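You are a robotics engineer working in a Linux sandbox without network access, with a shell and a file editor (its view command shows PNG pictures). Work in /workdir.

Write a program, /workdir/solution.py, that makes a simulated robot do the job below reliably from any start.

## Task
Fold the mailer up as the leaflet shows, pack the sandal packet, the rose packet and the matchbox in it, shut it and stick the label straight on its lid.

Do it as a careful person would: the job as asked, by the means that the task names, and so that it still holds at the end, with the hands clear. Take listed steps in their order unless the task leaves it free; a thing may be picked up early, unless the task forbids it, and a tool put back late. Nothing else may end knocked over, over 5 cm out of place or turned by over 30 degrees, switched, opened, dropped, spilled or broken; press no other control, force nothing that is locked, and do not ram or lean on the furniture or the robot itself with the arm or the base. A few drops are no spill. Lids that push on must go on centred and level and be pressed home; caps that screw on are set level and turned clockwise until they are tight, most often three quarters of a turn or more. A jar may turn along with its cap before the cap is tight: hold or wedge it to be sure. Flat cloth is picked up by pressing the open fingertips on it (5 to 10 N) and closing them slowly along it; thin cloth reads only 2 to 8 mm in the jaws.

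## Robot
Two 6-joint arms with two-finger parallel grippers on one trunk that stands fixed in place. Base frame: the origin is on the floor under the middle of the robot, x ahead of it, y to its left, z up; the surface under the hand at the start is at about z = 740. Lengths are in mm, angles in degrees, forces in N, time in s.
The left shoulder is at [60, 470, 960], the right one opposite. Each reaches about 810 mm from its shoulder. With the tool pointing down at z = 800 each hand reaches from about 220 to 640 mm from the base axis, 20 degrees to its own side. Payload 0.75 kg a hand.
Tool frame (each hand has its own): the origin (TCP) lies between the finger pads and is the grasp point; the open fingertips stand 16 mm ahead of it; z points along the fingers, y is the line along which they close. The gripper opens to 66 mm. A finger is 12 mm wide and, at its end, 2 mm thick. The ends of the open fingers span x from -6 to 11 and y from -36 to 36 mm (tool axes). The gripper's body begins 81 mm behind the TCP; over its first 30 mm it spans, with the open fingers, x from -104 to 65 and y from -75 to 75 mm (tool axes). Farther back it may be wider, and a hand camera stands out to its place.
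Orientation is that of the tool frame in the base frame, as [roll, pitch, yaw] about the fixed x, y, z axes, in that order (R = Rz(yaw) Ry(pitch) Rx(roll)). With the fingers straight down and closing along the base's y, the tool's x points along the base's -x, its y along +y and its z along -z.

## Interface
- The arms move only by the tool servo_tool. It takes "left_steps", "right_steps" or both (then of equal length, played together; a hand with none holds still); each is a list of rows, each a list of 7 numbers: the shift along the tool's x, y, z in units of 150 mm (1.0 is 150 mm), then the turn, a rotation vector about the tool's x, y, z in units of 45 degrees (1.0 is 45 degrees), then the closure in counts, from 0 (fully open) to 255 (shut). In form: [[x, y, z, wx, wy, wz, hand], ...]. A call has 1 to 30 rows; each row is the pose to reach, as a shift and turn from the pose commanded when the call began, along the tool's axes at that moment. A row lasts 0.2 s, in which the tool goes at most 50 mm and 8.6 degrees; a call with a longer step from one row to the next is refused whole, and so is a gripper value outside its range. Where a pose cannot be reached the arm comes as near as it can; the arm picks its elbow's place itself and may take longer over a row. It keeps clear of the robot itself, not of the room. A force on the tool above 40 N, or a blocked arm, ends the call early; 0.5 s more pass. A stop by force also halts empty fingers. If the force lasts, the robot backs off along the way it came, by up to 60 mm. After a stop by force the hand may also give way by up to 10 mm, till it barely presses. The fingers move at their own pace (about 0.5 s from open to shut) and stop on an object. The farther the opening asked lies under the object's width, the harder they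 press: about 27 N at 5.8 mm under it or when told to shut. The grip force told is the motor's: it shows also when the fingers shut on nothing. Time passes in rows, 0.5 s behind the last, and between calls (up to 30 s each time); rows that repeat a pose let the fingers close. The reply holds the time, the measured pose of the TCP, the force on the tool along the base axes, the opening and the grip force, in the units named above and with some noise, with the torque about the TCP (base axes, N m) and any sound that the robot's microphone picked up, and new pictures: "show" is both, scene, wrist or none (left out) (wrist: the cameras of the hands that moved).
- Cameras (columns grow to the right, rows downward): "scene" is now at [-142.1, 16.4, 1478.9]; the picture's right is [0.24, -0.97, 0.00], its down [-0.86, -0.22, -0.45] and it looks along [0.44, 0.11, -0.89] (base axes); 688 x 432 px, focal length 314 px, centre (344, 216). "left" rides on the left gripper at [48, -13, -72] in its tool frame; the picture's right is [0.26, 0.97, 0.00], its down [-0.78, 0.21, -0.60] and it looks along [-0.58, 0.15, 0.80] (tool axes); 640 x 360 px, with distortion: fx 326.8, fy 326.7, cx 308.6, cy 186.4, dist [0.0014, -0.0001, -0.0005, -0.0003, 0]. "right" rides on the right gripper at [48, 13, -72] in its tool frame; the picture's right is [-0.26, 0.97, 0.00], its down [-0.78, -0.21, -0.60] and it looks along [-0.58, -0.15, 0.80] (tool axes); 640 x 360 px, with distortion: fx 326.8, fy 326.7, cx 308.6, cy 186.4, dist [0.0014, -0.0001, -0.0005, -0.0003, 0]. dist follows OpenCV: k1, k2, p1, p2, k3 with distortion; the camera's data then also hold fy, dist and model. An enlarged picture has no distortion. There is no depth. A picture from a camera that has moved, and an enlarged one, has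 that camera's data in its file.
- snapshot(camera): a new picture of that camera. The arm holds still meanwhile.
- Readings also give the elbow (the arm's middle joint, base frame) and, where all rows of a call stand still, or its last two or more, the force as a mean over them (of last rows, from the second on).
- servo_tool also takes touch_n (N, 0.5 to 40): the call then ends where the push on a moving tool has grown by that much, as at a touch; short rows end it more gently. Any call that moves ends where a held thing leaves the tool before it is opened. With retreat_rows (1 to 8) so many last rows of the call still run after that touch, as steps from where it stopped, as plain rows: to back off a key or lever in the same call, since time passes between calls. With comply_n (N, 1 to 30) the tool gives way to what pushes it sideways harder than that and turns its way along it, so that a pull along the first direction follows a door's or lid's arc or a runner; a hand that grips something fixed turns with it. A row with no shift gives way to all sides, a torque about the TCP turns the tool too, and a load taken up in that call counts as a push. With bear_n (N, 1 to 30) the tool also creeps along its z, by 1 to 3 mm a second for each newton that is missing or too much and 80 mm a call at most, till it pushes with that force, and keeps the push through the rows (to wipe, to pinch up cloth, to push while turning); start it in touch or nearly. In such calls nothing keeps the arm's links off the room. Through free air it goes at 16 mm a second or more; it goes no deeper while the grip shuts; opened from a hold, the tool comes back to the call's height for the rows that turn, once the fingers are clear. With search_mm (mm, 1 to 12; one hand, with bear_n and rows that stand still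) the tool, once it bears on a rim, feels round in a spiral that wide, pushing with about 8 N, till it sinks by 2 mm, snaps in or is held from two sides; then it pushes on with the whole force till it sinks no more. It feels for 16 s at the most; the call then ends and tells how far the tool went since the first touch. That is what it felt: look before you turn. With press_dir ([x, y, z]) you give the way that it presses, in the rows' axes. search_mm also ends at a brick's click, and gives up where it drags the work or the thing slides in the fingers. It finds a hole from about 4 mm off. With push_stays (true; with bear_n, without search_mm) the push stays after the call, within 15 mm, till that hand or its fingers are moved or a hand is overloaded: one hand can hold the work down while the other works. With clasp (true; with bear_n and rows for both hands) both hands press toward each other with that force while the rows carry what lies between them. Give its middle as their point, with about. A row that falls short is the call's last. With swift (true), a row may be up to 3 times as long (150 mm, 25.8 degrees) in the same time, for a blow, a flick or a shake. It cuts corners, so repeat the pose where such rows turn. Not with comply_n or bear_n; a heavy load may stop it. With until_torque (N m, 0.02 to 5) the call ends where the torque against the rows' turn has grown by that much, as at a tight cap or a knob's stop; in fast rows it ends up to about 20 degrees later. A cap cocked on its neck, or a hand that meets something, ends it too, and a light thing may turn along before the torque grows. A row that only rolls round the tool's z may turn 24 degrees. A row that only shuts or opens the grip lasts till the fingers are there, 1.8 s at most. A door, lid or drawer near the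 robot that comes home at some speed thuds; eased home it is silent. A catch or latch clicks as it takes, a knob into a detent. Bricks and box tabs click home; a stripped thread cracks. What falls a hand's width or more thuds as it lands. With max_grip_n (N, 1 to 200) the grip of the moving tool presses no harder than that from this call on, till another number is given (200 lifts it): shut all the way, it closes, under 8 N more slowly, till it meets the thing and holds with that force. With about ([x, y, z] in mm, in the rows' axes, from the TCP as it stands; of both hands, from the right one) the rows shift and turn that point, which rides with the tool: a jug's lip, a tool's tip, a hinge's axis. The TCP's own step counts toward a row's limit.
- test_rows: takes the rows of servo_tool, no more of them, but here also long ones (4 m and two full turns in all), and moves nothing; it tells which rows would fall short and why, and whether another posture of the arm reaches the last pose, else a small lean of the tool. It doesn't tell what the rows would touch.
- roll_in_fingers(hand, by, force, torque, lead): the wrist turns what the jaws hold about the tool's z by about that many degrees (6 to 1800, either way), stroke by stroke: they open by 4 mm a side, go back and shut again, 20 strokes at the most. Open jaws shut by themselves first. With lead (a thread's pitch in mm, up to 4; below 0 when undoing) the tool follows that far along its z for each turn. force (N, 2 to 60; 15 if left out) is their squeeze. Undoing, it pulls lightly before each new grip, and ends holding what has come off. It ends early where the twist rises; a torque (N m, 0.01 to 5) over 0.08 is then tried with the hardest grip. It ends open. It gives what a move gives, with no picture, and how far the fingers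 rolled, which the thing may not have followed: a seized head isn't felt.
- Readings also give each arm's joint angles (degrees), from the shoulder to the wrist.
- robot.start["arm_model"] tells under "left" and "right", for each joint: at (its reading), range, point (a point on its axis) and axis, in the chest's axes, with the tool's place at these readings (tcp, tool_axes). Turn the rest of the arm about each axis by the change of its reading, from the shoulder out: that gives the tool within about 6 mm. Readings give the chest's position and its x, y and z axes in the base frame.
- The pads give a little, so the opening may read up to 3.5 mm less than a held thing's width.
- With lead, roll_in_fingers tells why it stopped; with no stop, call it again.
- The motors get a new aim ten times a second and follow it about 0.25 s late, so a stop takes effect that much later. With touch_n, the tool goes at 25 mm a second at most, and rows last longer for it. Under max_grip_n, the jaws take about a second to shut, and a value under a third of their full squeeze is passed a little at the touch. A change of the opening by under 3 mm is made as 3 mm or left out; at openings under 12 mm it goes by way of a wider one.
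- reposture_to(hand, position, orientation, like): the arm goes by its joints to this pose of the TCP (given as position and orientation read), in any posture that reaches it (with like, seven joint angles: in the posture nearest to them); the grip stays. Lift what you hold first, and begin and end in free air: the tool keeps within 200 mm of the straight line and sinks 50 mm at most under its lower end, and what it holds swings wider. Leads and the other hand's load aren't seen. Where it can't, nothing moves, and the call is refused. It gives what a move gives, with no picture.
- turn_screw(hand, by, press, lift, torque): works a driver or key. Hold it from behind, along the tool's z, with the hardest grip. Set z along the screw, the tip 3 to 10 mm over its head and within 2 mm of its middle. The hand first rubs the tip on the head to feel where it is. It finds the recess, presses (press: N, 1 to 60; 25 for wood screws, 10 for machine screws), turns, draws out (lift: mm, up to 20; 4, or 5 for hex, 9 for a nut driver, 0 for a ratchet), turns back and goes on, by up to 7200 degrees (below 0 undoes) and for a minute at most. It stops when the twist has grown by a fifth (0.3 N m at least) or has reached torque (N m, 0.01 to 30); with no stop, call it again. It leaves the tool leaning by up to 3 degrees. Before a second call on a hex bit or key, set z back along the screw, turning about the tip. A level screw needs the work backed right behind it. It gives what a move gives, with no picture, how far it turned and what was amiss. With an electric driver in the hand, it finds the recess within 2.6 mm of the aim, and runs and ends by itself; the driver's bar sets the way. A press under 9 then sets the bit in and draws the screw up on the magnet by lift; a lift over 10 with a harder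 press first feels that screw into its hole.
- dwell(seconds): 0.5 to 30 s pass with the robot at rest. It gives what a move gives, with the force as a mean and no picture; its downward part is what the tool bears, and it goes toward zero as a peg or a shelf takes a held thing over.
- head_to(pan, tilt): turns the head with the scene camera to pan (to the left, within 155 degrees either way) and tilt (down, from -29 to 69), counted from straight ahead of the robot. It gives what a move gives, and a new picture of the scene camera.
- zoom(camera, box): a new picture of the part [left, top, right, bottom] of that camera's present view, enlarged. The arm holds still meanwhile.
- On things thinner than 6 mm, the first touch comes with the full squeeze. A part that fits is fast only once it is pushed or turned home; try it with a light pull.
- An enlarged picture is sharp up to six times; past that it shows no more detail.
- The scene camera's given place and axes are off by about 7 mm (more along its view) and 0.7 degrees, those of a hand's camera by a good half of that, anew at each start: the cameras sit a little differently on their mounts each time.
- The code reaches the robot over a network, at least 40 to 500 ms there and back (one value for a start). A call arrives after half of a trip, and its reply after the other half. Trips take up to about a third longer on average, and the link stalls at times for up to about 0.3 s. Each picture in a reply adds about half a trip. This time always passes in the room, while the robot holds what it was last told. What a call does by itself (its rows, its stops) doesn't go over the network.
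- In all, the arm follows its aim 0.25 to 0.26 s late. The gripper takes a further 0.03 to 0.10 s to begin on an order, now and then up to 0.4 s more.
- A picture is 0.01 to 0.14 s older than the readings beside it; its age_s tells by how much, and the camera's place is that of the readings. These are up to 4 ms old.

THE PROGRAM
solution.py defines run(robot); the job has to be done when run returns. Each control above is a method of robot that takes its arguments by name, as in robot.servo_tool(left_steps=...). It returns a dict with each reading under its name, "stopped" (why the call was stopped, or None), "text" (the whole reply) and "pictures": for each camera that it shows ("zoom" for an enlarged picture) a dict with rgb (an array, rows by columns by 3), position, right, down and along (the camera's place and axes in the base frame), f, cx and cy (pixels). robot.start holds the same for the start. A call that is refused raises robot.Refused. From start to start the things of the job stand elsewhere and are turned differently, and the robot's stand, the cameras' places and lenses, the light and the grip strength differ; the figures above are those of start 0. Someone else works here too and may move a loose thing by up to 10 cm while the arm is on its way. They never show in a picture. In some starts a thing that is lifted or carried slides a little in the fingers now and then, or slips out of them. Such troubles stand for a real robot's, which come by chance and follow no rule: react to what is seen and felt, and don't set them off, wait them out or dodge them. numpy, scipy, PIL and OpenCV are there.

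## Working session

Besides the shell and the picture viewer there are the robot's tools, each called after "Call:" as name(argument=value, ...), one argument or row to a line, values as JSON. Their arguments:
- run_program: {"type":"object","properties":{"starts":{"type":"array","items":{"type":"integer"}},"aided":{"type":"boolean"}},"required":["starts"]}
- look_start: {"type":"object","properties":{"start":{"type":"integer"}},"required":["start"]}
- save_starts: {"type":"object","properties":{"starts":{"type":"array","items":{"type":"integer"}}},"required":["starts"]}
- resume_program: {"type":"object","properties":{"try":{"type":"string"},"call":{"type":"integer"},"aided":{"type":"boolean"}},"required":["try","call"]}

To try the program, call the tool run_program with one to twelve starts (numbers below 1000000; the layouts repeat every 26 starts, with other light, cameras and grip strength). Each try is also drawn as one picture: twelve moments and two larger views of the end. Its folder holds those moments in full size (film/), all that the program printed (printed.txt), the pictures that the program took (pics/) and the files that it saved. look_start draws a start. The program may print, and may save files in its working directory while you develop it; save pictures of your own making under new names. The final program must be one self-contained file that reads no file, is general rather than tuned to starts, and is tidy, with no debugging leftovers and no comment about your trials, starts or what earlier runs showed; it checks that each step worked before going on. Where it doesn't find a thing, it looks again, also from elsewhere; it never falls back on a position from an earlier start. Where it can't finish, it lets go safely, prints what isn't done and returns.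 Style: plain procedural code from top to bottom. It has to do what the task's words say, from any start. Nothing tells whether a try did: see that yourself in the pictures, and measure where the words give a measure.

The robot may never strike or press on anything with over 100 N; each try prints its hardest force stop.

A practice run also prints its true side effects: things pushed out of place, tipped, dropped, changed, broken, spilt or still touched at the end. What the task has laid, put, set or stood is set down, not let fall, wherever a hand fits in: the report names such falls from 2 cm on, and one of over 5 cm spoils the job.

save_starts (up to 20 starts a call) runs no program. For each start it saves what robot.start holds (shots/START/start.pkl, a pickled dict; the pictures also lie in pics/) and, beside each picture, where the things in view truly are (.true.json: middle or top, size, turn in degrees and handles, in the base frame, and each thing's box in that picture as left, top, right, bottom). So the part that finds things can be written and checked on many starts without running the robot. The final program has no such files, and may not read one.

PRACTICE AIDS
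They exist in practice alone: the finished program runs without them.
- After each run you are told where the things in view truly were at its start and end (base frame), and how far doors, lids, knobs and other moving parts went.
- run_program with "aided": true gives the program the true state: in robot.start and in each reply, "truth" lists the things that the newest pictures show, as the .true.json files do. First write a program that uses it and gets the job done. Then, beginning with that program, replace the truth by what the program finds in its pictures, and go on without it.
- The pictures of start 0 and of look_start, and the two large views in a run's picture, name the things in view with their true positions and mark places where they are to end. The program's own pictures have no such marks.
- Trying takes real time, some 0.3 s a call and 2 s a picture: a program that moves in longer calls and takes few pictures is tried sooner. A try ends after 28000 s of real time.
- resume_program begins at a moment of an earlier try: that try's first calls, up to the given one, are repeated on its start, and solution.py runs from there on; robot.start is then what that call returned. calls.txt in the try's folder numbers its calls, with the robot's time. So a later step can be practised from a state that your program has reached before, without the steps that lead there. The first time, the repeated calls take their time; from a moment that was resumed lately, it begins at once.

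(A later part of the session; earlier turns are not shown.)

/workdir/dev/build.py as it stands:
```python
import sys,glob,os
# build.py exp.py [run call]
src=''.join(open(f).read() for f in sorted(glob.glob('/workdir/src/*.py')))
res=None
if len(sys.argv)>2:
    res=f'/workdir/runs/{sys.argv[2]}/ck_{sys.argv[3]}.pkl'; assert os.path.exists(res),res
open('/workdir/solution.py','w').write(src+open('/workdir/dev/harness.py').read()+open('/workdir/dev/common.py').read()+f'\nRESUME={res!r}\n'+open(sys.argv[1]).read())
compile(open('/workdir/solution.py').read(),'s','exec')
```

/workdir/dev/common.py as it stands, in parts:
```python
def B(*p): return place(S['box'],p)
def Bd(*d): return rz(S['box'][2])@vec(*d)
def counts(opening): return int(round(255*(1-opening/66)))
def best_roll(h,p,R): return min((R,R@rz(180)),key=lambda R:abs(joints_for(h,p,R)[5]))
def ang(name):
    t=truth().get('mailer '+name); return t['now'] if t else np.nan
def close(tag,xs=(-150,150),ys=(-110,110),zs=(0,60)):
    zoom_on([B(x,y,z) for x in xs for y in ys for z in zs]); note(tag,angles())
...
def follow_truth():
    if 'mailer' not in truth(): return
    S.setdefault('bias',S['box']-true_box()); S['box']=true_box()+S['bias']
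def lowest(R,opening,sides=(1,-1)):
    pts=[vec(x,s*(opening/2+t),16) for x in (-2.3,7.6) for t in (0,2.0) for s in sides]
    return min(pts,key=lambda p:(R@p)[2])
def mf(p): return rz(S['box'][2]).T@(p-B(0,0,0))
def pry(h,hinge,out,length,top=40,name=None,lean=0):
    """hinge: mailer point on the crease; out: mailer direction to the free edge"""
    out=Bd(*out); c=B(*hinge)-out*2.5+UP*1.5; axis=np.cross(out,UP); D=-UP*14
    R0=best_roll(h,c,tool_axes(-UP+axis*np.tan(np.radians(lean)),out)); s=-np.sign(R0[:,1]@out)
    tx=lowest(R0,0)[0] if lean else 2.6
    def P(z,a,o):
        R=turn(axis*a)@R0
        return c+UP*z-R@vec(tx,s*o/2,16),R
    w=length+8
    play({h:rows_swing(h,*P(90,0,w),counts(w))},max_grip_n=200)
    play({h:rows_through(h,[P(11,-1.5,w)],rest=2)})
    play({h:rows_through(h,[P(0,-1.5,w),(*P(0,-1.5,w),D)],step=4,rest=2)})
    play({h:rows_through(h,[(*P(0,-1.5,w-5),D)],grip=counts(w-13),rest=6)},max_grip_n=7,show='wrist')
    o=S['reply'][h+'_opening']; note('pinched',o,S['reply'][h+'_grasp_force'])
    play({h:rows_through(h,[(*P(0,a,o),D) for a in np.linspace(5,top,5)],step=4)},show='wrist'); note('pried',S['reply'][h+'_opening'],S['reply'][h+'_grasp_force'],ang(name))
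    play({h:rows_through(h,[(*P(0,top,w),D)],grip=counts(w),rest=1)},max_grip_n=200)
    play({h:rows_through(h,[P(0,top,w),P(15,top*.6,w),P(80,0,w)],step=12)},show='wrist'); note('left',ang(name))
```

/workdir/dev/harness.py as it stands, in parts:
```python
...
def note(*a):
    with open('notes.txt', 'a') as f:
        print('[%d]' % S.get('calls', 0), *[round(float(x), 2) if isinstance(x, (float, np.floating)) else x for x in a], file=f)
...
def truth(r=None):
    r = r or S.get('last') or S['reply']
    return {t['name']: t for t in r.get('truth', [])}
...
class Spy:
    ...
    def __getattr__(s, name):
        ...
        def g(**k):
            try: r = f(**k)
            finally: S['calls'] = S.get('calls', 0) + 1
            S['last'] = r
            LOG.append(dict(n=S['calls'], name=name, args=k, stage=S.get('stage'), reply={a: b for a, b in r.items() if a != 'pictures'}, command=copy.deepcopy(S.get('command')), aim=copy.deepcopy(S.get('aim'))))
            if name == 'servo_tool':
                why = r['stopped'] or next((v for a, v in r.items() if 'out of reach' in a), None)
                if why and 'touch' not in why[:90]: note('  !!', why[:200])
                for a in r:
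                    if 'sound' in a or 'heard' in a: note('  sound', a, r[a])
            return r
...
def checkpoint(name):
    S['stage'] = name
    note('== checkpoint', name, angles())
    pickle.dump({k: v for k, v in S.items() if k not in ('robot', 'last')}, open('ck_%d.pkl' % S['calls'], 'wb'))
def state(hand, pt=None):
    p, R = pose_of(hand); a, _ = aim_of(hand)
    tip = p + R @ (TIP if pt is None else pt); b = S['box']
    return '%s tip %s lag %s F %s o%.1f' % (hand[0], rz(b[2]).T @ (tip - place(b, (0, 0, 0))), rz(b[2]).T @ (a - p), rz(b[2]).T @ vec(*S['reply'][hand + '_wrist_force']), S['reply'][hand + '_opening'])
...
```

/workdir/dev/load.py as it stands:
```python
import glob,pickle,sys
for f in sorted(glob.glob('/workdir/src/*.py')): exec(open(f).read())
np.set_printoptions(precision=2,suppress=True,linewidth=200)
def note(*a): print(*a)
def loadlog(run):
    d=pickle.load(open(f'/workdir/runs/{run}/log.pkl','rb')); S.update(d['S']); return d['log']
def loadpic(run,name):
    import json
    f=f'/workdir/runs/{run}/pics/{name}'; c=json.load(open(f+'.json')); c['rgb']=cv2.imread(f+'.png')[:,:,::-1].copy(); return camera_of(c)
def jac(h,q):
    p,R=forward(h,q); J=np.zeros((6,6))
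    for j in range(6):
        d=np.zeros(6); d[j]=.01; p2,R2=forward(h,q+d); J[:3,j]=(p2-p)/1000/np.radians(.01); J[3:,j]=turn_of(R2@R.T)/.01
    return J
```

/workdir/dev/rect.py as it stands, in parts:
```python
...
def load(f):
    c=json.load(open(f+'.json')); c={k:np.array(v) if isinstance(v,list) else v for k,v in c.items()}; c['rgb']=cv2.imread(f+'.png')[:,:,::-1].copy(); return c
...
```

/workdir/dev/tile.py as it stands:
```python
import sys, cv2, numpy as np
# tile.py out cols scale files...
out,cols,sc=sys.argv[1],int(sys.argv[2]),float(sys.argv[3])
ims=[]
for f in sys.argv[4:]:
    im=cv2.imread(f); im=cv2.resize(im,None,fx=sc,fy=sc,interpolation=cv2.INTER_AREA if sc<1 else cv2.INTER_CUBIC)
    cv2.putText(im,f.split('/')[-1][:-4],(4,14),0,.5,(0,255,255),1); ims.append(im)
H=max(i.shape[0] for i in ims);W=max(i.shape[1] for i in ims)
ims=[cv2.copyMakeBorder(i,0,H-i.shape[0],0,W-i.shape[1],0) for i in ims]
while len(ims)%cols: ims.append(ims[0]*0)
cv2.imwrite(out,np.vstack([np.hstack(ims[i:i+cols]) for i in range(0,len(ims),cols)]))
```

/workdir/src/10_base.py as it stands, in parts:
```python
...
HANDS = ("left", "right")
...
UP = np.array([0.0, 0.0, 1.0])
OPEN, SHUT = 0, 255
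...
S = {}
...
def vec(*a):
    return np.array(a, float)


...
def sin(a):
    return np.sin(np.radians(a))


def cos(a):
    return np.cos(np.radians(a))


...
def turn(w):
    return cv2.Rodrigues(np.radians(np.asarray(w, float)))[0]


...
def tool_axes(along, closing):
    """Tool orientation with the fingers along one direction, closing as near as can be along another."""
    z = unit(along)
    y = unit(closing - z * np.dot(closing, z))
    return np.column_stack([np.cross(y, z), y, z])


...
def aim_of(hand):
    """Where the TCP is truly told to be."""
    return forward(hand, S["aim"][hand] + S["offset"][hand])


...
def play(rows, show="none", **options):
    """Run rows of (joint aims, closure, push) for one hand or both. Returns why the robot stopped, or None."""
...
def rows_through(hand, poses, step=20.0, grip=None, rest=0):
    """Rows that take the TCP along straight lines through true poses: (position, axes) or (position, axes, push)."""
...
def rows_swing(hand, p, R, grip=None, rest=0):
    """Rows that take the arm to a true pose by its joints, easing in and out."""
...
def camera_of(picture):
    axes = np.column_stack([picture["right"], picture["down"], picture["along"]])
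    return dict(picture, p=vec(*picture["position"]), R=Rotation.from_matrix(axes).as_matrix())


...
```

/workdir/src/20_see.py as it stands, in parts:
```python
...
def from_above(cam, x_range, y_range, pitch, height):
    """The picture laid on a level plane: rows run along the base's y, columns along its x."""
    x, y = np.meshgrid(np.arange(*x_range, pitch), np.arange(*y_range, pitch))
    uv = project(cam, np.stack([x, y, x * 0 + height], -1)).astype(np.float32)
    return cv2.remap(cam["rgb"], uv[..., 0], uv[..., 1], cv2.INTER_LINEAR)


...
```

View /workdir/view/a.png

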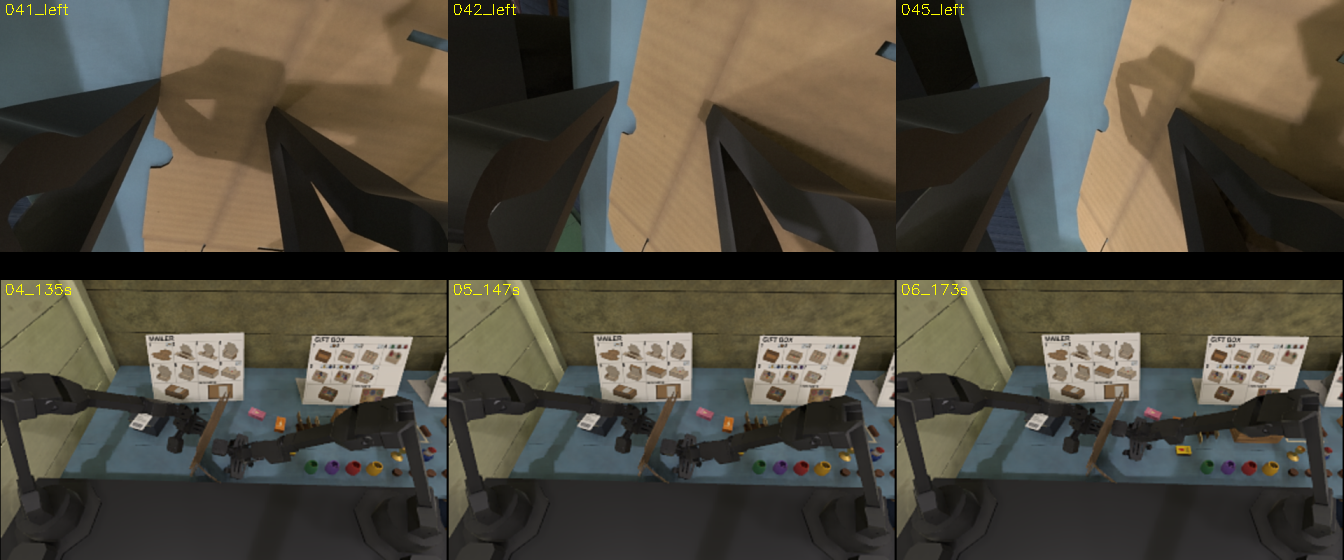

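```bash
cd /workdir && cat > /tmp/mk.py <<'E'
import sys,pickle
# mk.py run call : make a checkpoint from the log (state after that call)
run,n=sys.argv[1],int(sys.argv[2])
d=pickle.load(open(f'/workdir/runs/{run}/log.pkl','rb')); S=d['S']; L={e['n']:e for e in d['log']}
S['command']=L[n+1]['command']; S['aim']=L[n+1]['aim']; S['calls']=n
for k in ('push','grip','heading','box'):
    if k in L[n+1]: S[k]=L[n+1][k]
pickle.dump(S,open(f'/workdir/runs/{run}/ck_{n}.pkl','wb'))
E
cp /tmp/mk.py dev/mk.py; python3 dev/mk.py 014_start7 29
sed -i "s/aim=copy.deepcopy(S.get('aim'))))/aim=copy.deepcopy(S.get('aim')), **{a: copy.deepcopy(S.get(a)) for a in ('push','grip','heading','box')}))/" dev/harness.py
cat > dev/e3.py <<'E'
def experiment():
    h='left'; S['push'][h]=-UP*14; S['grip'][h]=counts(43)
    def z(tag):
        S['robot'].zoom(camera='left',box=[300,100,460,190]); m=truth().get('mailer'); note(tag,state(h),m and (m['centre'],m['tilt']),ang('front wall'))
    z('start')
    p,R=aim_of(h)
    for dz in (0,3,6,10,16):
        play({h:rows_through(h,[(p+UP*dz,R)],step=2,rest=2)},show='wrist'); z(dz)
E
python3 dev/build.py dev/e3.py 014_start7 29
```

```text
(no output)
```

Call:
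resume_program(
  try="014_start7",
  call=29,
  aided=true,
)

```text
start 7: the program ran to its end; ended at 117 s after 11 calls; force stops 0; side effects: order is still touched; order back is still touched; picture: runs/015_start7/film.png
truly, at the start (base frame, mm): mailer middle [372.0, 41.0, 741.0], turned -100.0 degrees; sandal packet middle [483.0, -224.0, 751.0], turned -105.0 degrees; mailer inside top [376.0, 40.0, 742.0], turned -100.0 degrees; rose packet middle [542.0, -129.0, 751.0], turned 152.0 degrees; matchbox middle [354.0, -236.0, 748.0], turned 0.0 degrees; label middle [436.0, 347.0, 815.0], turned -108.0 degrees; mailer left front ear middle [317.0, 157.0, 741.0], turned to -0.0 degrees (shut 90.0, open 0.0); mailer left outer wall middle [391.0, 149.0, 741.0], turned to -0.0 degrees (shut 90.0, open 0.0); mailer front wall middle [299.0, 53.0, 741.0], turned to 0.0 degrees (shut 90.0, open 0.0); mailer left wall top middle [395.0, 175.0, 741.0], turned to -0.0 degrees (shut 90.0, open 0.0); mailer left inner wall middle [399.0, 201.0, 741.0], turned to 0.0 degrees (shut 90.0, open 0.0); mailer right inner wall middle [345.0, -119.0, 741.0], turned to 0.0 degrees (shut 90.0, open 0.0); mailer left back ear middle [462.0, 133.0, 741.0], turned to 0.0 degrees (shut 90.0, open 0.0); mailer right wall top middle [350.0, -93.0, 741.0], turned to -0.0 degrees (shut 90.0, open 0.0); mailer back wall middle [446.0, 28.0, 741.0], turned to -0.0 degrees (shut 90.0, open 0.0); mailer right outer wall middle [354.0, -67.0, 741.0], turned to -0.0 degrees (shut 90.0, open 0.0)
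truly, at the end (base frame, mm): mailer middle [368.0, 42.0, 766.0], turned -99.0 degrees; sandal packet middle [483.0, -224.0, 751.0], turned -105.0 degrees; mailer inside top [371.0, 42.0, 768.0], turned -99.0 degrees; rose packet middle [542.0, -129.0, 751.0], turned 152.0 degrees; matchbox middle [354.0, -236.0, 748.0], turned 0.0 degrees; mailer front wall middle [296.0, 54.0, 750.0], turned to 8.3 degrees (shut 90.0, open 0.0); mailer left front ear middle [315.0, 158.0, 751.0], turned to 0.0 degrees (shut 90.0, open 0.0); mailer left outer wall middle [386.0, 151.0, 767.0], turned to 0.1 degrees (shut 90.0, open 0.0); mailer left wall top middle [390.0, 177.0, 767.0], turned to -0.0 degrees (shut 90.0, open 0.0); mailer back wall middle [440.0, 30.0, 784.0], turned to -1.9 degrees (shut 90.0, open 0.0); mailer left inner wall middle [394.0, 202.0, 767.0], turned to -0.0 degrees (shut 90.0, open 0.0); mailer left back ear middle [455.0, 134.0, 785.0], turned to 0.0 degrees (shut 90.0, open 0.0); mailer right front ear middle [280.0, -50.0, 750.0], turned to 0.1 degrees (shut 90.0, open 0.0); mailer right outer wall middle [350.0, -66.0, 765.0], turned to 0.2 degrees (shut 90.0, open 0.0); mailer right wall top middle [345.0, -92.0, 765.0], turned to -0.0 degrees (shut 90.0, open 0.0); mailer right back ear middle [421.0, -73.0, 783.0], turned to 0.0 degrees (shut 90.0, open 0.0)
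truly, parts that move: mailer left front ear turns from 90 (shut) to 0 (open) degrees: -0 at the start, -0 to -0 on the way, 0 at the end; mailer left outer wall turns from 90 (shut) to 0 (open) degrees: -0 at the start, -0 to 0.1 on the way, 0.1 at the end; mailer front wall turns from 90 (shut) to 0 (open) degrees: 0 at the start, 0 to 9.1 on the way, 8.3 at the end; mailer left wall top turns from 90 (shut) to 0 (open) degrees: -0 at the start, -0 to -0 on the way, -0 at the end; mailer left inner wall turns from 90 (shut) to 0 (open) degrees: 0 at the start, 0 to 0 on the way, -0 at the end; mailer right inner wall turns from 90 (shut) to 0 (open) degrees: 0 at the start, 0 to 0 on the way, 0 at the end; mailer left back ear turns from 90 (shut) to 0 (open) degrees: 0 at the start, 0 to 0 on the way, 0 at the end; mailer right wall top turns from 90 (shut) to 0 (open) degrees: -0 at the start, -0 to -0 on the way, -0 at the end
```

```bash
cd /workdir && R=$(ls -d runs/* | tail -1); cut -c1-160 $R/notes.txt; python3 dev/tile.py view/a.png 3 0.7 $(ls $R/pics/*_zoom.png | tail -6)
```

```text
[30] start l tip [-34.6 -63.7  17.5] lag [-0.3 -2.3  1.5] F [-6.6 -8.4 16.2] o42.0 ([371.0, 41.0, 741.0], 0) 5.6
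[32] 0 l tip [-33.9 -64.2  18.7] lag [-1.  -1.9  0.4] F [ 4.   7.  -5.5] o43.5 ([372.0, 41.0, 748.0], 8) 7.7
[34] 3 l tip [-34.2 -66.2  21. ] lag [-0.6  0.1  1.1] F [11.9 17.1 -7.4] o43.5 ([369.0, 42.0, 753.0], 12) 9.0
[36] 6 l tip [-35.5 -67.7  22.4] lag [0.6 1.4 2.9] F [11.4 16.6 -7.4] o43.5 ([367.0, 43.0, 755.0], 13) 9.1
[38] 10 l tip [-35.2 -67.6  26.3] lag [0.3 1.3 3. ] F [12.4 17.9 -8.1] o43.5 ([367.0, 43.0, 761.0], 15) 8.3
[40] 16 l tip [-34.8 -66.8  31.5] lag [-0.1  0.6  3.7] F [ 9.  10.9 -7. ] o43.5 ([368.0, 42.0, 766.0], 15) 8.3
```

View /workdir/view/a.png

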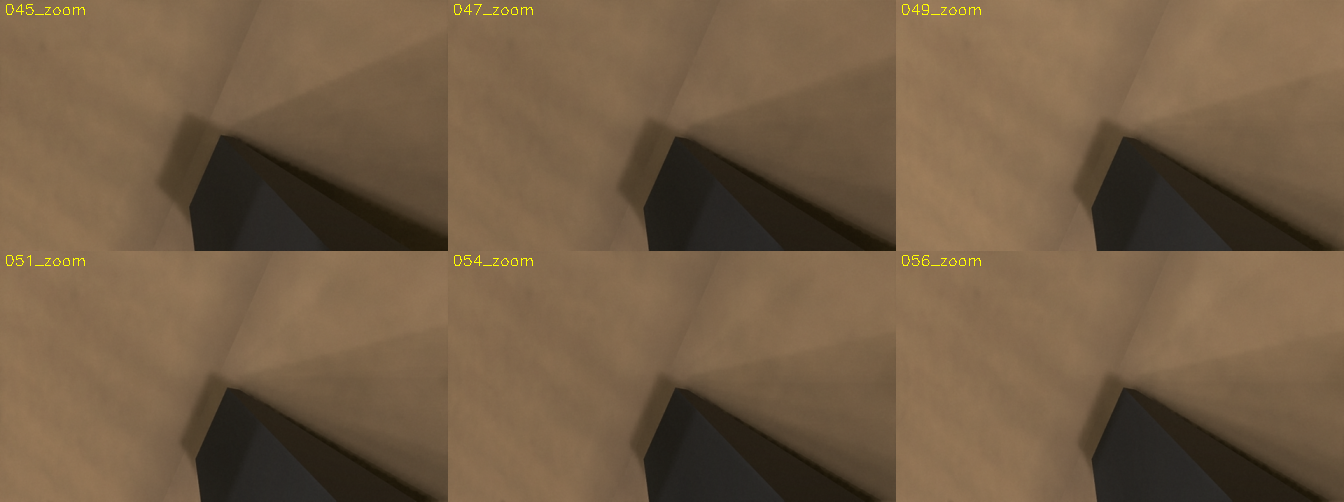

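```bash
cd /workdir && cat > dev/e3.py <<'E'
def experiment():
    S.setdefault('push',{h:np.zeros(3) for h in HANDS})
    h='left'; X=-35; o=50
    R0=best_roll(h,B(X,-70,20),tool_axes(-UP,Bd(0,1,0)))
    s=np.sign(R0[:,1]@Bd(0,1,0))
    def P(y,z,a,lean=0):
        R=turn(Bd(-a,0,0))@turn(Bd(0,-lean,0))@R0
        return B(X,y,z)-R@vec(lowest(R,0)[0] if lean else 2.6,s*o/2,16),R
    play({h:rows_swing(h,*P(-20,100,0),counts(o))},show='wrist')
    for y,f,a,lean in ((-20,14,30,0),(-20,14,45,0),(-20,21,45,0),(-20,21,5,38),(-44,14,45,0),(-47,14,45,0),(-49,14,30,0),(-50.5,14,30,0),(-52,14,30,0),(-49,14,45,0),(-50.5,14,45,0)):
        follow_truth(); D=-UP*f
        play({h:rows_through(h,[P(y,12,5,lean)],rest=2)})
        play({h:rows_through(h,[P(y,1.5,5,lean),(*P(y,1.5,5,lean),D)]+[(*P(y,1.5,x,lean),D) for x in np.linspace(5,a,5)],step=4,rest=2)})
        z=state(h,vec(2.6,s*o/2,16))
        play({h:rows_through(h,[P(y,1.5,a,lean),P(y,14,a,lean)],step=4,rest=1)},show='wrist')
        m=truth()['mailer']; note(y,f,a,lean,z,m['centre'],m['tilt'])
        if m['centre'][2]>743: break
E
python3 dev/build.py dev/e3.py 007_start7 24
```

```text
(no output)
```

Call:
resume_program(
  try="007_start7",
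  call=24,
  aided=true,
)

```text
start 7: the program ran to its end; ended at 143 s after 16 calls; force stops 1, the hardest at 46 N; side effects: order is still touched; picture: runs/016_start7/film.png
truly, at the start (base frame, mm): mailer middle [372.0, 41.0, 741.0], turned -100.0 degrees; sandal packet middle [483.0, -224.0, 751.0], turned -105.0 degrees; mailer inside top [376.0, 40.0, 742.0], turned -100.0 degrees; rose packet middle [542.0, -129.0, 751.0], turned 152.0 degrees; matchbox middle [354.0, -236.0, 748.0], turned 0.0 degrees; label middle [436.0, 347.0, 815.0], turned -108.0 degrees; mailer left front ear middle [317.0, 157.0, 741.0], turned to -0.0 degrees (shut 90.0, open 0.0); mailer left outer wall middle [391.0, 149.0, 741.0], turned to -0.0 degrees (shut 90.0, open 0.0); mailer front wall middle [299.0, 53.0, 741.0], turned to 0.0 degrees (shut 90.0, open 0.0); mailer left wall top middle [395.0, 175.0, 741.0], turned to -0.0 degrees (shut 90.0, open 0.0); mailer left inner wall middle [399.0, 201.0, 741.0], turned to 0.0 degrees (shut 90.0, open 0.0); mailer right inner wall middle [345.0, -119.0, 741.0], turned to 0.0 degrees (shut 90.0, open 0.0); mailer left back ear middle [462.0, 133.0, 741.0], turned to 0.0 degrees (shut 90.0, open 0.0); mailer right wall top middle [350.0, -93.0, 741.0], turned to -0.0 degrees (shut 90.0, open 0.0); mailer back wall middle [446.0, 28.0, 741.0], turned to -0.0 degrees (shut 90.0, open 0.0); mailer right outer wall middle [354.0, -67.0, 741.0], turned to -0.0 degrees (shut 90.0, open 0.0)
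truly, at the end (base frame, mm): mailer middle [370.0, 41.0, 750.0], turned -99.0 degrees; sandal packet middle [483.0, -224.0, 751.0], turned -105.0 degrees; mailer inside top [374.0, 40.0, 752.0], turned -99.0 degrees; rose packet middle [542.0, -129.0, 751.0], turned 152.0 degrees; matchbox middle [354.0, -236.0, 748.0], turned 0.0 degrees; label middle [436.0, 347.0, 815.0], turned -108.0 degrees; mailer front wall middle [297.0, 53.0, 744.0], turned to 1.9 degrees (shut 90.0, open 0.0); mailer left front ear middle [315.0, 157.0, 743.0], turned to 0.5 degrees (shut 90.0, open 0.0); mailer left outer wall middle [388.0, 150.0, 749.0], turned to 0.3 degrees (shut 90.0, open 0.0); mailer left wall top middle [392.0, 176.0, 749.0], turned to 0.0 degrees (shut 90.0, open 0.0); mailer back wall middle [444.0, 29.0, 757.0], turned to -1.9 degrees (shut 90.0, open 0.0); mailer left inner wall middle [396.0, 201.0, 749.0], turned to 0.0 degrees (shut 90.0, open 0.0); mailer left back ear middle [459.0, 133.0, 756.0], turned to 0.1 degrees (shut 90.0, open 0.0); mailer right front ear middle [281.0, -51.0, 745.0], turned to 0.0 degrees (shut 90.0, open 0.0); mailer right outer wall middle [352.0, -67.0, 752.0], turned to 0.5 degrees (shut 90.0, open 0.0); mailer right wall top middle [348.0, -93.0, 752.0], turned to -0.0 degrees (shut 90.0, open 0.0)
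truly, parts that move: mailer left front ear turns from 90 (shut) to 0 (open) degrees: -0 at the start, -0 to 0.5 on the way, 0.5 at the end; mailer left outer wall turns from 90 (shut) to 0 (open) degrees: -0 at the start, -0 to 0.3 on the way, 0.3 at the end; mailer front wall turns from 90 (shut) to 0 (open) degrees: 0 at the start, 0 to 1.9 on the way, 1.9 at the end; mailer left wall top turns from 90 (shut) to 0 (open) degrees: -0 at the start, -0 to -0 on the way, 0 at the end; mailer left inner wall turns from 90 (shut) to 0 (open) degrees: 0 at the start, 0 to 0 on the way, 0 at the end; mailer right inner wall turns from 90 (shut) to 0 (open) degrees: 0 at the start, 0 to 0 on the way, 0 at the end; mailer left back ear turns from 90 (shut) to 0 (open) degrees: 0 at the start, 0 to 0.1 on the way, 0.1 at the end; mailer right wall top turns from 90 (shut) to 0 (open) degrees: -0 at the start, -0 to -0 on the way, -0 at the end
```

```bash
cd /workdir && R=$(ls -d runs/* | tail -1); cut -c1-160 $R/notes.txt
```

```text
[28] -20 14 30 0 l tip [-33.2 -17.3   2.4] lag [-1.6 -2.5 -0.8] F [-4.5 -6.2 16.8] o49.0 [372.0, 41.0, 741.0] 0
[30]   !! row 23 (row 23: joint 2 at its end (1 is at the shoulder); short by 3.0 mm and 3.0 degrees)
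[31]   !! row 2 (row 2: joint 2 at its end (1 is at the shoulder); short by 4.0 mm and 5.0 degrees)
[31] -20 14 45 0 l tip [-34.9 -18.7   2.4] lag [0. 0. 0.] F [ -7.5 -11.   19.2] o48.4 [372.0, 41.0, 741.0] 0
[33]   !! stopped in row 8 (left hand): the force on the tool passed its limit at 46 N (the readings are from after the stop); the commanded pose is now the mea
[34]   !! row 15 (row 15: joint 2 at its end (1 is at the shoulder); short by 4.0 mm and 4.0 degrees)
[34] -20 21 45 0 l tip [-37.8 -21.9   2. ] lag [0. 0. 0.] F [-2.4 -4.   0.9] o49.9 [371.0, 42.0, 741.0] 0
[37] -20 21 5 38 l tip [-31.9 -20.2   5.4] lag [ 1.6  0.7 -0.2] F [-0.3  0.7 29.7] o49.3 [372.0, 40.0, 741.0] 0
[40] -44 14 45 0 l tip [-35.4 -42.9   2.1] lag [ 0.4 -1.1 -0.5] F [-3.8 -4.2 21.8] o47.8 [370.0, 41.0, 750.0] 6
```

```bash
cd /workdir
python3 - <<'E'
s=open('/workdir/dev/common.py').read()
s=s.replace("c=B(*hinge)-out*2.5+UP*1.5","c=B(*hinge)-out*3.5+UP*1.5").replace("w=length+8","w=length*cos(start)+9").replace("name=None,lean=0","name=None,lean=0,start=0,force=7").replace("max_grip_n=7,","max_grip_n=force,")
open('/workdir/dev/common.py','w').write(s)
E
cat > dev/e3.py <<'E'
def experiment():
    S.setdefault('push',{h:np.zeros(3) for h in HANDS})
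    pry('left',(-35,-51,0),(0,-1,0),48,top=22,name='front wall'); follow_truth()
    pry('left',(-35,-51,0),(0,-1,0),48,top=30,name='front wall',start=8,force=9); follow_truth()
    checkpoint('pried')
    h='left'; R=best_roll(h,B(-50,20,20),tool_axes(Bd(.7,0,-1),Bd(0,1,0))); pt=lowest(R,0)*vec(1,0,1); P=lambda x,y,z:(B(x,y,z)-R@pt,R)
    play({h:rows_swing(h,*P(-40,22,80),counts(36))})
    play({h:rows_through(h,[P(-40,22,12)],rest=2)})
    play({h:rows_through(h,[P(-40,22,1.5),(*P(-40,22,1.5),-UP*14)],step=4,rest=2)}); note(state(h,pt))
    h='right'
    R=best_roll(h,B(50,-100,20),tool_axes(Bd(-.6,.1,-1),Bd(0,1,.1)))
    s=-np.sign(R[:,1]@Bd(0,1,0)); pt=lowest(R,66,(s,))*vec(1,0,1)+vec(0,s*33,0); P=lambda x,y,z:(B(x,y,z)-R@pt,R)
    arc=lambda a,r=40:P(40,-51-r*cos(a)-1.5*sin(a),max(2,r*sin(a)))
    play({h:rows_swing(h,*P(40,-104,100),OPEN)})
    play({h:rows_through(h,[P(40,-104,2)],rest=2)}); note(state(h,pt))
    def Q(a): # tip place that brings the wall to angle a
        if a<75:
            e=vec(-51-48*cos(a),48*sin(a)); d=min(12,e[1]-2); return P(40,e[0]+d*.15+max(0,2-a/30),e[1]-d)
        return arc(a,36)
    cur=20
    for a,wait in ((60,0),(90,0),(90,10),(110,0),(130,0),(150,0)):
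        play({h:rows_through(h,[Q(x) for x in np.arange(cur,a+1,10)],step=8,rest=1)},show='wrist'); note('to',a,state(h,pt),ang('front wall'))
        if wait: S['reply']=S['robot'].dwell(seconds=wait)
        cur=20 if a<100 else 40
        play({h:rows_through(h,[Q(x) for x in np.arange(a,cur-1,-10)],step=12,rest=2)},show='wrist'); note('back',ang('front wall'))
        S['reply']=S['robot'].dwell(seconds=5); note('5s',ang('front wall'))
    for t in (10,30,30): S['reply']=S['robot'].dwell(seconds=t); note(t,ang('front wall'))
    close('end')
E
python3 dev/build.py dev/e3.py 007_start7 24
```

```text
(no output)
```

Call:
resume_program(
  try="007_start7",
  call=24,
  aided=true,
)

```text
start 7: the program ran to its end; ended at 297 s after 42 calls; force stops 0; side effects: order is still touched; picture: runs/017_start7/film.png
truly, at the start (base frame, mm): mailer middle [372.0, 41.0, 741.0], turned -100.0 degrees; sandal packet middle [483.0, -224.0, 751.0], turned -105.0 degrees; mailer inside top [376.0, 40.0, 742.0], turned -100.0 degrees; rose packet middle [542.0, -129.0, 751.0], turned 152.0 degrees; matchbox middle [354.0, -236.0, 748.0], turned 0.0 degrees; label middle [436.0, 347.0, 815.0], turned -108.0 degrees; mailer left front ear middle [317.0, 157.0, 741.0], turned to -0.0 degrees (shut 90.0, open 0.0); mailer left outer wall middle [391.0, 149.0, 741.0], turned to -0.0 degrees (shut 90.0, open 0.0); mailer front wall middle [299.0, 53.0, 741.0], turned to 0.0 degrees (shut 90.0, open 0.0); mailer left wall top middle [395.0, 175.0, 741.0], turned to -0.0 degrees (shut 90.0, open 0.0); mailer left inner wall middle [399.0, 201.0, 741.0], turned to 0.0 degrees (shut 90.0, open 0.0); mailer right inner wall middle [345.0, -119.0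, 741.0], turned to 0.0 degrees (shut 90.0, open 0.0); mailer left back ear middle [462.0, 133.0, 741.0], turned to 0.0 degrees (shut 90.0, open 0.0); mailer right wall top middle [350.0, -93.0, 741.0], turned to -0.0 degrees (shut 90.0, open 0.0); mailer back wall middle [446.0, 28.0, 741.0], turned to -0.0 degrees (shut 90.0, open 0.0); mailer right outer wall middle [354.0, -67.0, 741.0], turned to -0.0 degrees (shut 90.0, open 0.0)
truly, at the end (base frame, mm): mailer middle [374.0, 40.0, 741.0], turned -99.0 degrees; sandal packet middle [483.0, -224.0, 751.0], turned -105.0 degrees; mailer inside top [378.0, 40.0, 742.0], turned -99.0 degrees; rose packet middle [542.0, -129.0, 751.0], turned 152.0 degrees; matchbox middle [354.0, -236.0, 748.0], turned 0.0 degrees; label middle [436.0, 347.0, 815.0], turned -108.0 degrees; mailer front wall middle [315.0, 50.0, 763.0], turned to 67.5 degrees (shut 90.0, open 0.0); mailer right front ear middle [298.0, -54.0, 762.0], turned to 0.0 degrees (shut 90.0, open 0.0); mailer left outer wall middle [391.0, 149.0, 741.0], turned to 0.1 degrees (shut 90.0, open 0.0); mailer back wall middle [448.0, 28.0, 741.0], turned to 0.0 degrees (shut 90.0, open 0.0); mailer left back ear middle [463.0, 132.0, 741.0], turned to 0.0 degrees (shut 90.0, open 0.0); mailer right outer wall middle [356.0, -68.0, 741.0], turned to 0.2 degrees (shut 90.0, open 0.0); mailer left wall top middle [396.0, 175.0, 741.0], turned to -0.0 degrees (shut 90.0, open 0.0); mailer left front ear middle [332.0, 154.0, 762.0], turned to 0.0 degrees (shut 90.0, open 0.0); mailer right wall top middle [352.0, -94.0, 741.0], turned to -0.0 degrees (shut 90.0, open 0.0); mailer left inner wall middle [400.0, 200.0, 741.0], turned to -0.0 degrees (shut 90.0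, open 0.0)
truly, parts that move: mailer left front ear turns from 90 (shut) to 0 (open) degrees: -0 at the start, -0 to -0 on the way, 0 at the end; mailer left outer wall turns from 90 (shut) to 0 (open) degrees: -0 at the start, -0 to 0.1 on the way, 0.1 at the end; mailer front wall turns from 90 (shut) to 0 (open) degrees: 0 at the start, 0 to 127.6 on the way, 67.5 at the end; mailer left wall top turns from 90 (shut) to 0 (open) degrees: -0 at the start, -0 to -0 on the way, -0 at the end; mailer left inner wall turns from 90 (shut) to 0 (open) degrees: 0 at the start, 0 to 0 on the way, -0 at the end; mailer right inner wall turns from 90 (shut) to 0 (open) degrees: 0 at the start, 0 to 0 on the way, 0 at the end; mailer left back ear turns from 90 (shut) to 0 (open) degrees: 0 at the start, 0 to 0 on the way, 0 at the end; mailer right wall top turns from 90 (shut) to 0 (open) degrees: -0 at the start, -0 to -0 on the way, -0 at the end
```

```bash
cd /workdir && cut -c1-160 $(ls -d runs/* | tail -1)/notes.txt
```

```text
[28] pinched 51.0 6.0
[29] pried 44.9 0.0 5.1
[31] left 5.1
[35] pinched 49.6 9.3
[36] pried 47.3 6.9 38.2
[38] left 14.5
[38] == checkpoint pried [374, 39, 741] y-99 t0 F=14 B=0 eLF=0 eRF=0 eLB=0 oL=0 oR=0 tL=0 tR=0 iL=0
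[41] l tip [-40.2  23.1   1.9] lag [ 0.2 -1.  -0.3] F [ 3.6  6.7 17.6] o36.2
[43] r tip [  39.9 -103.8    2.6] lag [ 0.3 -0.  -0.9] F [ 6.9 -3.5  5.2] o66.1
[44] to 60 r tip [ 39.4 -85.3  25.6] lag [ 1.4 12.1  3.9] F [-0.8 -3.6 -8. ] o66.1 43.5
[45] back 19.1
[46] 5s 19.1
[47] to 90 r tip [ 38.7 -60.1  35.3] lag [1.8 7.6 0.7] F [ 8.7 -5.7  0.6] o66.1 78.1
[48] back 38.5
[49] 5s 38.5
[50] to 90 r tip [ 38.9 -58.6  35.4] lag [1.6 6.1 0.6] F [ 9.3 -6.   2. ] o66.1 80.1
[52] back 46.4
[53] 5s 46.4
[54] to 110 r tip [ 38.3 -48.6  35.3] lag [ 2.2  8.4 -1.4] F [ 8.6 -6.4  4.4] o66.1 94.6
[55] back 50.1
[56] 5s 50.1
[57] to 130 r tip [ 36.5 -36.9  30. ] lag [ 3.7  7.9 -2.3] F [ 8.5 -6.6  3.8] o66.1 116.5
[58] back 59.6
[59] 5s 59.6
[60] to 150 r tip [ 32.3 -32.8  25.1] lag [ 8.  12.1 -6.9] F [10.7 -9.9 10.7] o66.1 127.6
[61] back 67.6
[62] 5s 67.6
[63] 10 67.6
[64] 30 67.6
[65] 30 67.5
[66] end [374, 40, 741] y-99 t0 F=68 B=0 eLF=0 eRF=0 eLB=0 oL=0 oR=0 tL=0 tR=0 iL=0
```

```bash
cd /workdir
python3 dev/mk.py 017_start7 62; cat > dev/e3.py <<'E'
def experiment():
    h='right'
    R=aim_of(h)[1]
    s=-np.sign(R[:,1]@Bd(0,1,0)); pt=lowest(R,66,(s,))*vec(1,0,1)+vec(0,s*33,0); P=lambda x,y,z:(B(x,y,z)-R@pt,R)
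    def Q(a,f=0,r=36): return (*P(40,-51-r*cos(a)-1.5*sin(a),max(3,r*sin(a))),Bd(0,sin(a),cos(a))*f)
    for a,f,wait in ((125,3,10),(125,3,30),(125,3,30),(150,5,0),(165,7,0),(178,9,0),(178,9,20)):
        play({h:rows_through(h,[Q(x,f) for x in np.linspace(70,a,7)],step=8,rest=1)},show='wrist'); note('to',a,state(h,pt),ang('front wall'))
        if wait: S['reply']=S['robot'].dwell(seconds=wait); note('held',wait,ang('front wall'))
        play({h:rows_through(h,[Q(x) for x in np.linspace(a,60,7)],step=12,rest=2)},show='wrist'); note('back',ang('front wall'))
    close('end')
E
python3 dev/build.py dev/e3.py 017_start7 62
```

```text
(no output)
```

Call:
resume_program(
  try="017_start7",
  call=62,
  aided=true,
)

```text
start 7: the program ran to its end; ended at 362 s after 19 calls; force stops 0; side effects: order is still touched; order front is still touched; picture: runs/018_start7/film.png
truly, at the start (base frame, mm): mailer middle [372.0, 41.0, 741.0], turned -100.0 degrees; sandal packet middle [483.0, -224.0, 751.0], turned -105.0 degrees; mailer inside top [376.0, 40.0, 742.0], turned -100.0 degrees; rose packet middle [542.0, -129.0, 751.0], turned 152.0 degrees; matchbox middle [354.0, -236.0, 748.0], turned 0.0 degrees; label middle [436.0, 347.0, 815.0], turned -108.0 degrees; mailer left front ear middle [317.0, 157.0, 741.0], turned to -0.0 degrees (shut 90.0, open 0.0); mailer left outer wall middle [391.0, 149.0, 741.0], turned to -0.0 degrees (shut 90.0, open 0.0); mailer front wall middle [299.0, 53.0, 741.0], turned to 0.0 degrees (shut 90.0, open 0.0); mailer left wall top middle [395.0, 175.0, 741.0], turned to -0.0 degrees (shut 90.0, open 0.0); mailer left inner wall middle [399.0, 201.0, 741.0], turned to 0.0 degrees (shut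 90.0, open 0.0); mailer right inner wall middle [345.0, -119.0, 741.0], turned to 0.0 degrees (shut 90.0, open 0.0); mailer left back ear middle [462.0, 133.0, 741.0], turned to 0.0 degrees (shut 90.0, open 0.0); mailer right wall top middle [350.0, -93.0, 741.0], turned to -0.0 degrees (shut 90.0, open 0.0); mailer back wall middle [446.0, 28.0, 741.0], turned to -0.0 degrees (shut 90.0, open 0.0); mailer right outer wall middle [354.0, -67.0, 741.0], turned to -0.0 degrees (shut 90.0, open 0.0)
truly, at the end (base frame, mm): mailer middle [376.0, 43.0, 741.0], turned -97.0 degrees; sandal packet middle [483.0, -224.0, 751.0], turned -105.0 degrees; mailer inside top [380.0, 43.0, 742.0], turned -97.0 degrees; rose packet middle [543.0, -129.0, 751.0], turned 150.0 degrees; matchbox middle [354.0, -236.0, 748.0], turned 0.0 degrees; label middle [436.0, 347.0, 815.0], turned -108.0 degrees; mailer front wall middle [310.0, 51.0, 760.0], turned to 51.8 degrees (shut 90.0, open 0.0); mailer left outer wall middle [388.0, 152.0, 741.0], turned to 0.0 degrees (shut 90.0, open 0.0); mailer back wall middle [450.0, 35.0, 741.0], turned to 0.0 degrees (shut 90.0, open 0.0); mailer right front ear middle [299.0, -54.0, 758.0], turned to -0.8 degrees (shut 90.0, open 0.0); mailer left back ear middle [461.0, 139.0, 741.0], turned to 0.0 degrees (shut 90.0, open 0.0); mailer right outer wall middle [363.0, -66.0, 741.0], turned to 0.0 degrees (shut 90.0, open 0.0); mailer left wall top middle [391.0, 179.0, 741.0], turned to -0.0 degrees (shut 90.0, open 0.0); mailer left front ear middle [323.0, 155.0, 758.0], turned to -0.8 degrees (shut 90.0, open 0.0); mailer right wall top middle [360.0, -92.0, 741.0], turned to -0.0 degrees (shut 90.0, open 0.0); mailer left inner wall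 middle [394.0, 204.0, 741.0], turned to -0.0 degrees (shut 90.0, open 0.0)
truly, parts that move: mailer left front ear turns from 90 (shut) to 0 (open) degrees: -0 at the start, -4.6 to -0 on the way, -0.8 at the end; mailer left outer wall turns from 90 (shut) to 0 (open) degrees: -0 at the start, -0 to 0.1 on the way, 0 at the end; mailer front wall turns from 90 (shut) to 0 (open) degrees: 0 at the start, 0 to 140.3 on the way, 51.8 at the end; mailer left wall top turns from 90 (shut) to 0 (open) degrees: -0 at the start, -0 to -0 on the way, -0 at the end; mailer left inner wall turns from 90 (shut) to 0 (open) degrees: 0 at the start, 0 to 0 on the way, -0 at the end; mailer right inner wall turns from 90 (shut) to 0 (open) degrees: 0 at the start, 0 to 0 on the way, 0 at the end; mailer left back ear turns from 90 (shut) to 0 (open) degrees: 0 at the start, 0 to 0 on the way, 0 at the end; mailer right wall top turns from 90 (shut) to 0 (open) degrees: -0 at the start, -0 to -0 on the way, -0 at the end
```

```bash
cd /workdir && cut -c1-160 $(ls -d runs/* | tail -1)/notes.txt
```

```text
[63] to 125 r tip [ 41.6 -28.8  30.1] lag [-1.6 -2.8 -0.6] F [ 8.9 -7.   4.6] o66.1 127.6
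[64] held 10 127.6
[65] back 75.5
[66] to 125 r tip [ 41.5 -28.2  30.8] lag [-1.7 -3.4 -1.3] F [ 9.8 -6.2  4.6] o66.1 127.7
[67] held 30 127.9
[68] back 75.8
[69] to 125 r tip [ 41.9 -28.2  30.4] lag [-2.1 -3.3 -1. ] F [ 9.6 -6.7  5.4] o66.1 127.9
[70] held 30 128.1
[71] back 76.0
[72] to 150 r tip [ 36.1 -24.6  26.1] lag [ 3.5  3.9 -7.8] F [11.  -8.5 17.5] o66.1 134.2
[73] back 77.9
[74] to 165 r tip [ 33.  -21.7  23. ] lag [  6.4   4.9 -13.4] F [15.2 -8.9 25.9] o66.1 140.3
[75] back 80.9
[76] to 178 r tip [47.7 -7.4  1.5] lag [-7.9 -7.7  1.7] F [14.9 -4.2 19.3] o66.1 80.9
[77] back 52.6
[78] to 178 r tip [48.  -7.3  1.2] lag [-8.2 -7.8  1.8] F [16.4 -4.9 17.8] o66.1 64.5
[79] held 20 64.5
[80] back 51.8
[81] end [376, 43, 741] y-97 t0 F=52 B=0 eLF=-1 eRF=-1 eLB=0 oL=0 oR=0 tL=0 tR=0 iL=0
```

```bash
cd /workdir
cat > /tmp/a.py <<'E'
exec(open('/workdir/dev/load.py').read())
import json
for s in range(26):
    T={}
    for c in ('scene','left','right'):
        d=json.load(open(f'shots/{s}/pics/000_{c}.true.json'))
        for t in (d if isinstance(d,list) else d['things']): T.setdefault(t['name'],t)
    f=lambda n:('%4d %4d %4d'%(*T[n]['centre'][:2],T[n]['yaw']) if n in T else ' '*14)
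    print('%2d'%s,'M',f('mailer'),'| L',f('label'),'| S',f('sandal packet'),'| R',f('rose packet'),'| m',f('matchbox'),'|',[(n[:5],int(t['centre'][0]),int(t['centre'][1])) for n,t in T.items() if 'pot' in n or 'divid' in n][:2])
E
python3 /tmp/a.py; python3 - <<'E'
import sys
exec(open('/workdir/dev/load.py').read())
import pickle
ims=[]
for s in range(26):
    st=pickle.load(open(f'/workdir/shots/{s}/start.pkl','rb')); cam=camera_of(st['pictures']['scene'])
    im=from_above(cam,(140,740),(-420,500),3.4,740)[::-1,::-1].transpose(1,0,2)[:,:,::-1].copy()
    cv2.putText(im,str(s),(3,14),0,.5,(0,255,255),1)
    for x in (200,300,400,500,600): cv2.line(im,(0,int((740-x)/3.4)),(6,int((740-x)/3.4)),(255,255,255),1)
    cv2.drawMarker(im,(int(500/3.4),int((740-370)/3.4)),(0,0,255),0,8)
    ims.append(im)
ims+=[ims[0]*0]*4
cv2.imwrite('/workdir/view/a.png',np.vstack([np.hstack(ims[i:i+5]) for i in range(0,30,5)]))
E
```

```text
 0 M  388  -16  -81 | L  423  334  -70 | S  306 -178  137 | R  537 -114 -162 | m  643 -188   65 | [('green', 330, -310)]
 1 M  351   -5  -79 | L  487  286  -90 | S  302 -263  172 | R  577 -246  127 | m  412 -234   70 | []
 2 M  366  -54  -87 | L  405  278  -60 | S  540 -158  -65 | R  653 -235 -170 | m  364 -218  -77 | []
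 3 M  392   21  -67 | L  497  280 -115 | S  364 -253   87 | R  384 -176  101 | m  561 -167 -162 | [('green', 280, -310), ('long ', 465, -309)]
 4 M  314  -67  -91 | L  390  281 -100 | S  472 -190   -9 | R  578 -178   37 | m  307 -228  164 | [('green', 330, -360)]
 5 M  343   91 -120 | L  464  267  -53 | S  479 -108  119 | R  387 -233  -77 | m  577  -73  -25 | [('long ', 465, -309), ('green', 280, -310)]
 6 M  382   90   20 | L  451  284  -86 | S  494  -81  177 | R  574 -190   76 | m  570   10 -131 | []
 7 M  372   41 -100 | L  436  347 -108 | S  483 -224 -105 | R  542 -129  152 | m  354 -236    0 | []
 8 M  361  -50  -79 | L  392  276  -85 | S  467 -224  -68 | R  339 -234  -78 | m  556 -241   75 | [('green', 330, -360), ('long ', 515, -359)]
 9 M  399  142  -82 | L  577  327  -78 | S  310 -178 -123 | R  558 -181 -111 | m  427 -143  -55 | [('green', 330, -260)]
10 M  299  -30  -98 | L  328  343  -84 | S  283 -205  -24 | R  452 -231  -25 | m  447 -134 -178 | []
11 M  335  -21  -87 | L  460  257  -60 | S  312 -226   90 | R  556 -267 -161 | m  446 -226 -148 | [('long ', 465, -359), ('short', 465, -395)]
12 M  312   28  -87 | L  427  208  -62 | S  412 -249  112 | R  581 -121  -92 | m  523 -226    5 | []
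13 M  345  -61  -97 | L  575  231  -82 | S  479 -261  126 | R  578 -277  -85 | m  311 -288 -100 | [('green', 330, -360)]
14 M  415  103  -64 | L  472  377  -85 | S  559  -76 -147 | R  451 -138   48 | m  628 -171  -71 | [('green', 380, -260)]
15 M  345  -67  -83 | L  476  267 -113 | S  293 -270   75 | R  572 -287  156 | m  617 -169  -15 | [('green', 330, -360)]
16 M  355   -1  -90 | L  435  296  -66 | S  400 -175   66 | R  493 -201   85 | m  536 -114 -117 | []
17 M  365   45 -108 | L  520  212  -70 | S  401 -292 -110 | R  527 -187  -82 | m  507 -274  158 | []
18 M  375    5  -97 | L  558  251  -70 | S  611 -150 -151 | R  499 -248  -91 | m  535 -180  167 | [('green', 380, -310)]
19 M  345   42 -100 | L  515  259  -92 | S  566 -199 -134 | R  373 -222  -84 | m  458 -123  130 | [('long ', 465, -309), ('short', 465, -345)]
20 M  372   30  -71 | L  536  237  -58 | S  525 -155   57 | R  367 -259 -143 | m  569 -264   27 | [('green', 330, -360)]
21 M  370  -58 -113 | L  450  303 -121 | S  301 -259 -174 | R  573 -302 -129 | m  449 -275  -99 | [('green', 330, -360), ('long ', 515, -359)]
22 M  369  -80  -60 | L  485  236  -65 | S  448 -285  -29 | R  610 -262   65 | m  585 -174 -148 | [('green', 330, -360), ('purpl', 330, -436)]
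23 M  340  -29  -73 | L  432  255  -75 | S  526 -180 -156 | R  399 -293   88 | m  606 -294 -179 | [('green', 330, -360), ('long ', 515, -359)]
24 M  342   25 -106 | L  455  322 -103 | S  346 -201    8 | R  484 -230   -3 | m  591 -184 -176 | []
25 M  285  -38  -95 | L  436  224  -72 | S  535 -177 -136 | R  392 -228 -119 | m  534 -264  166 | [('long ', 465, -359)]
```

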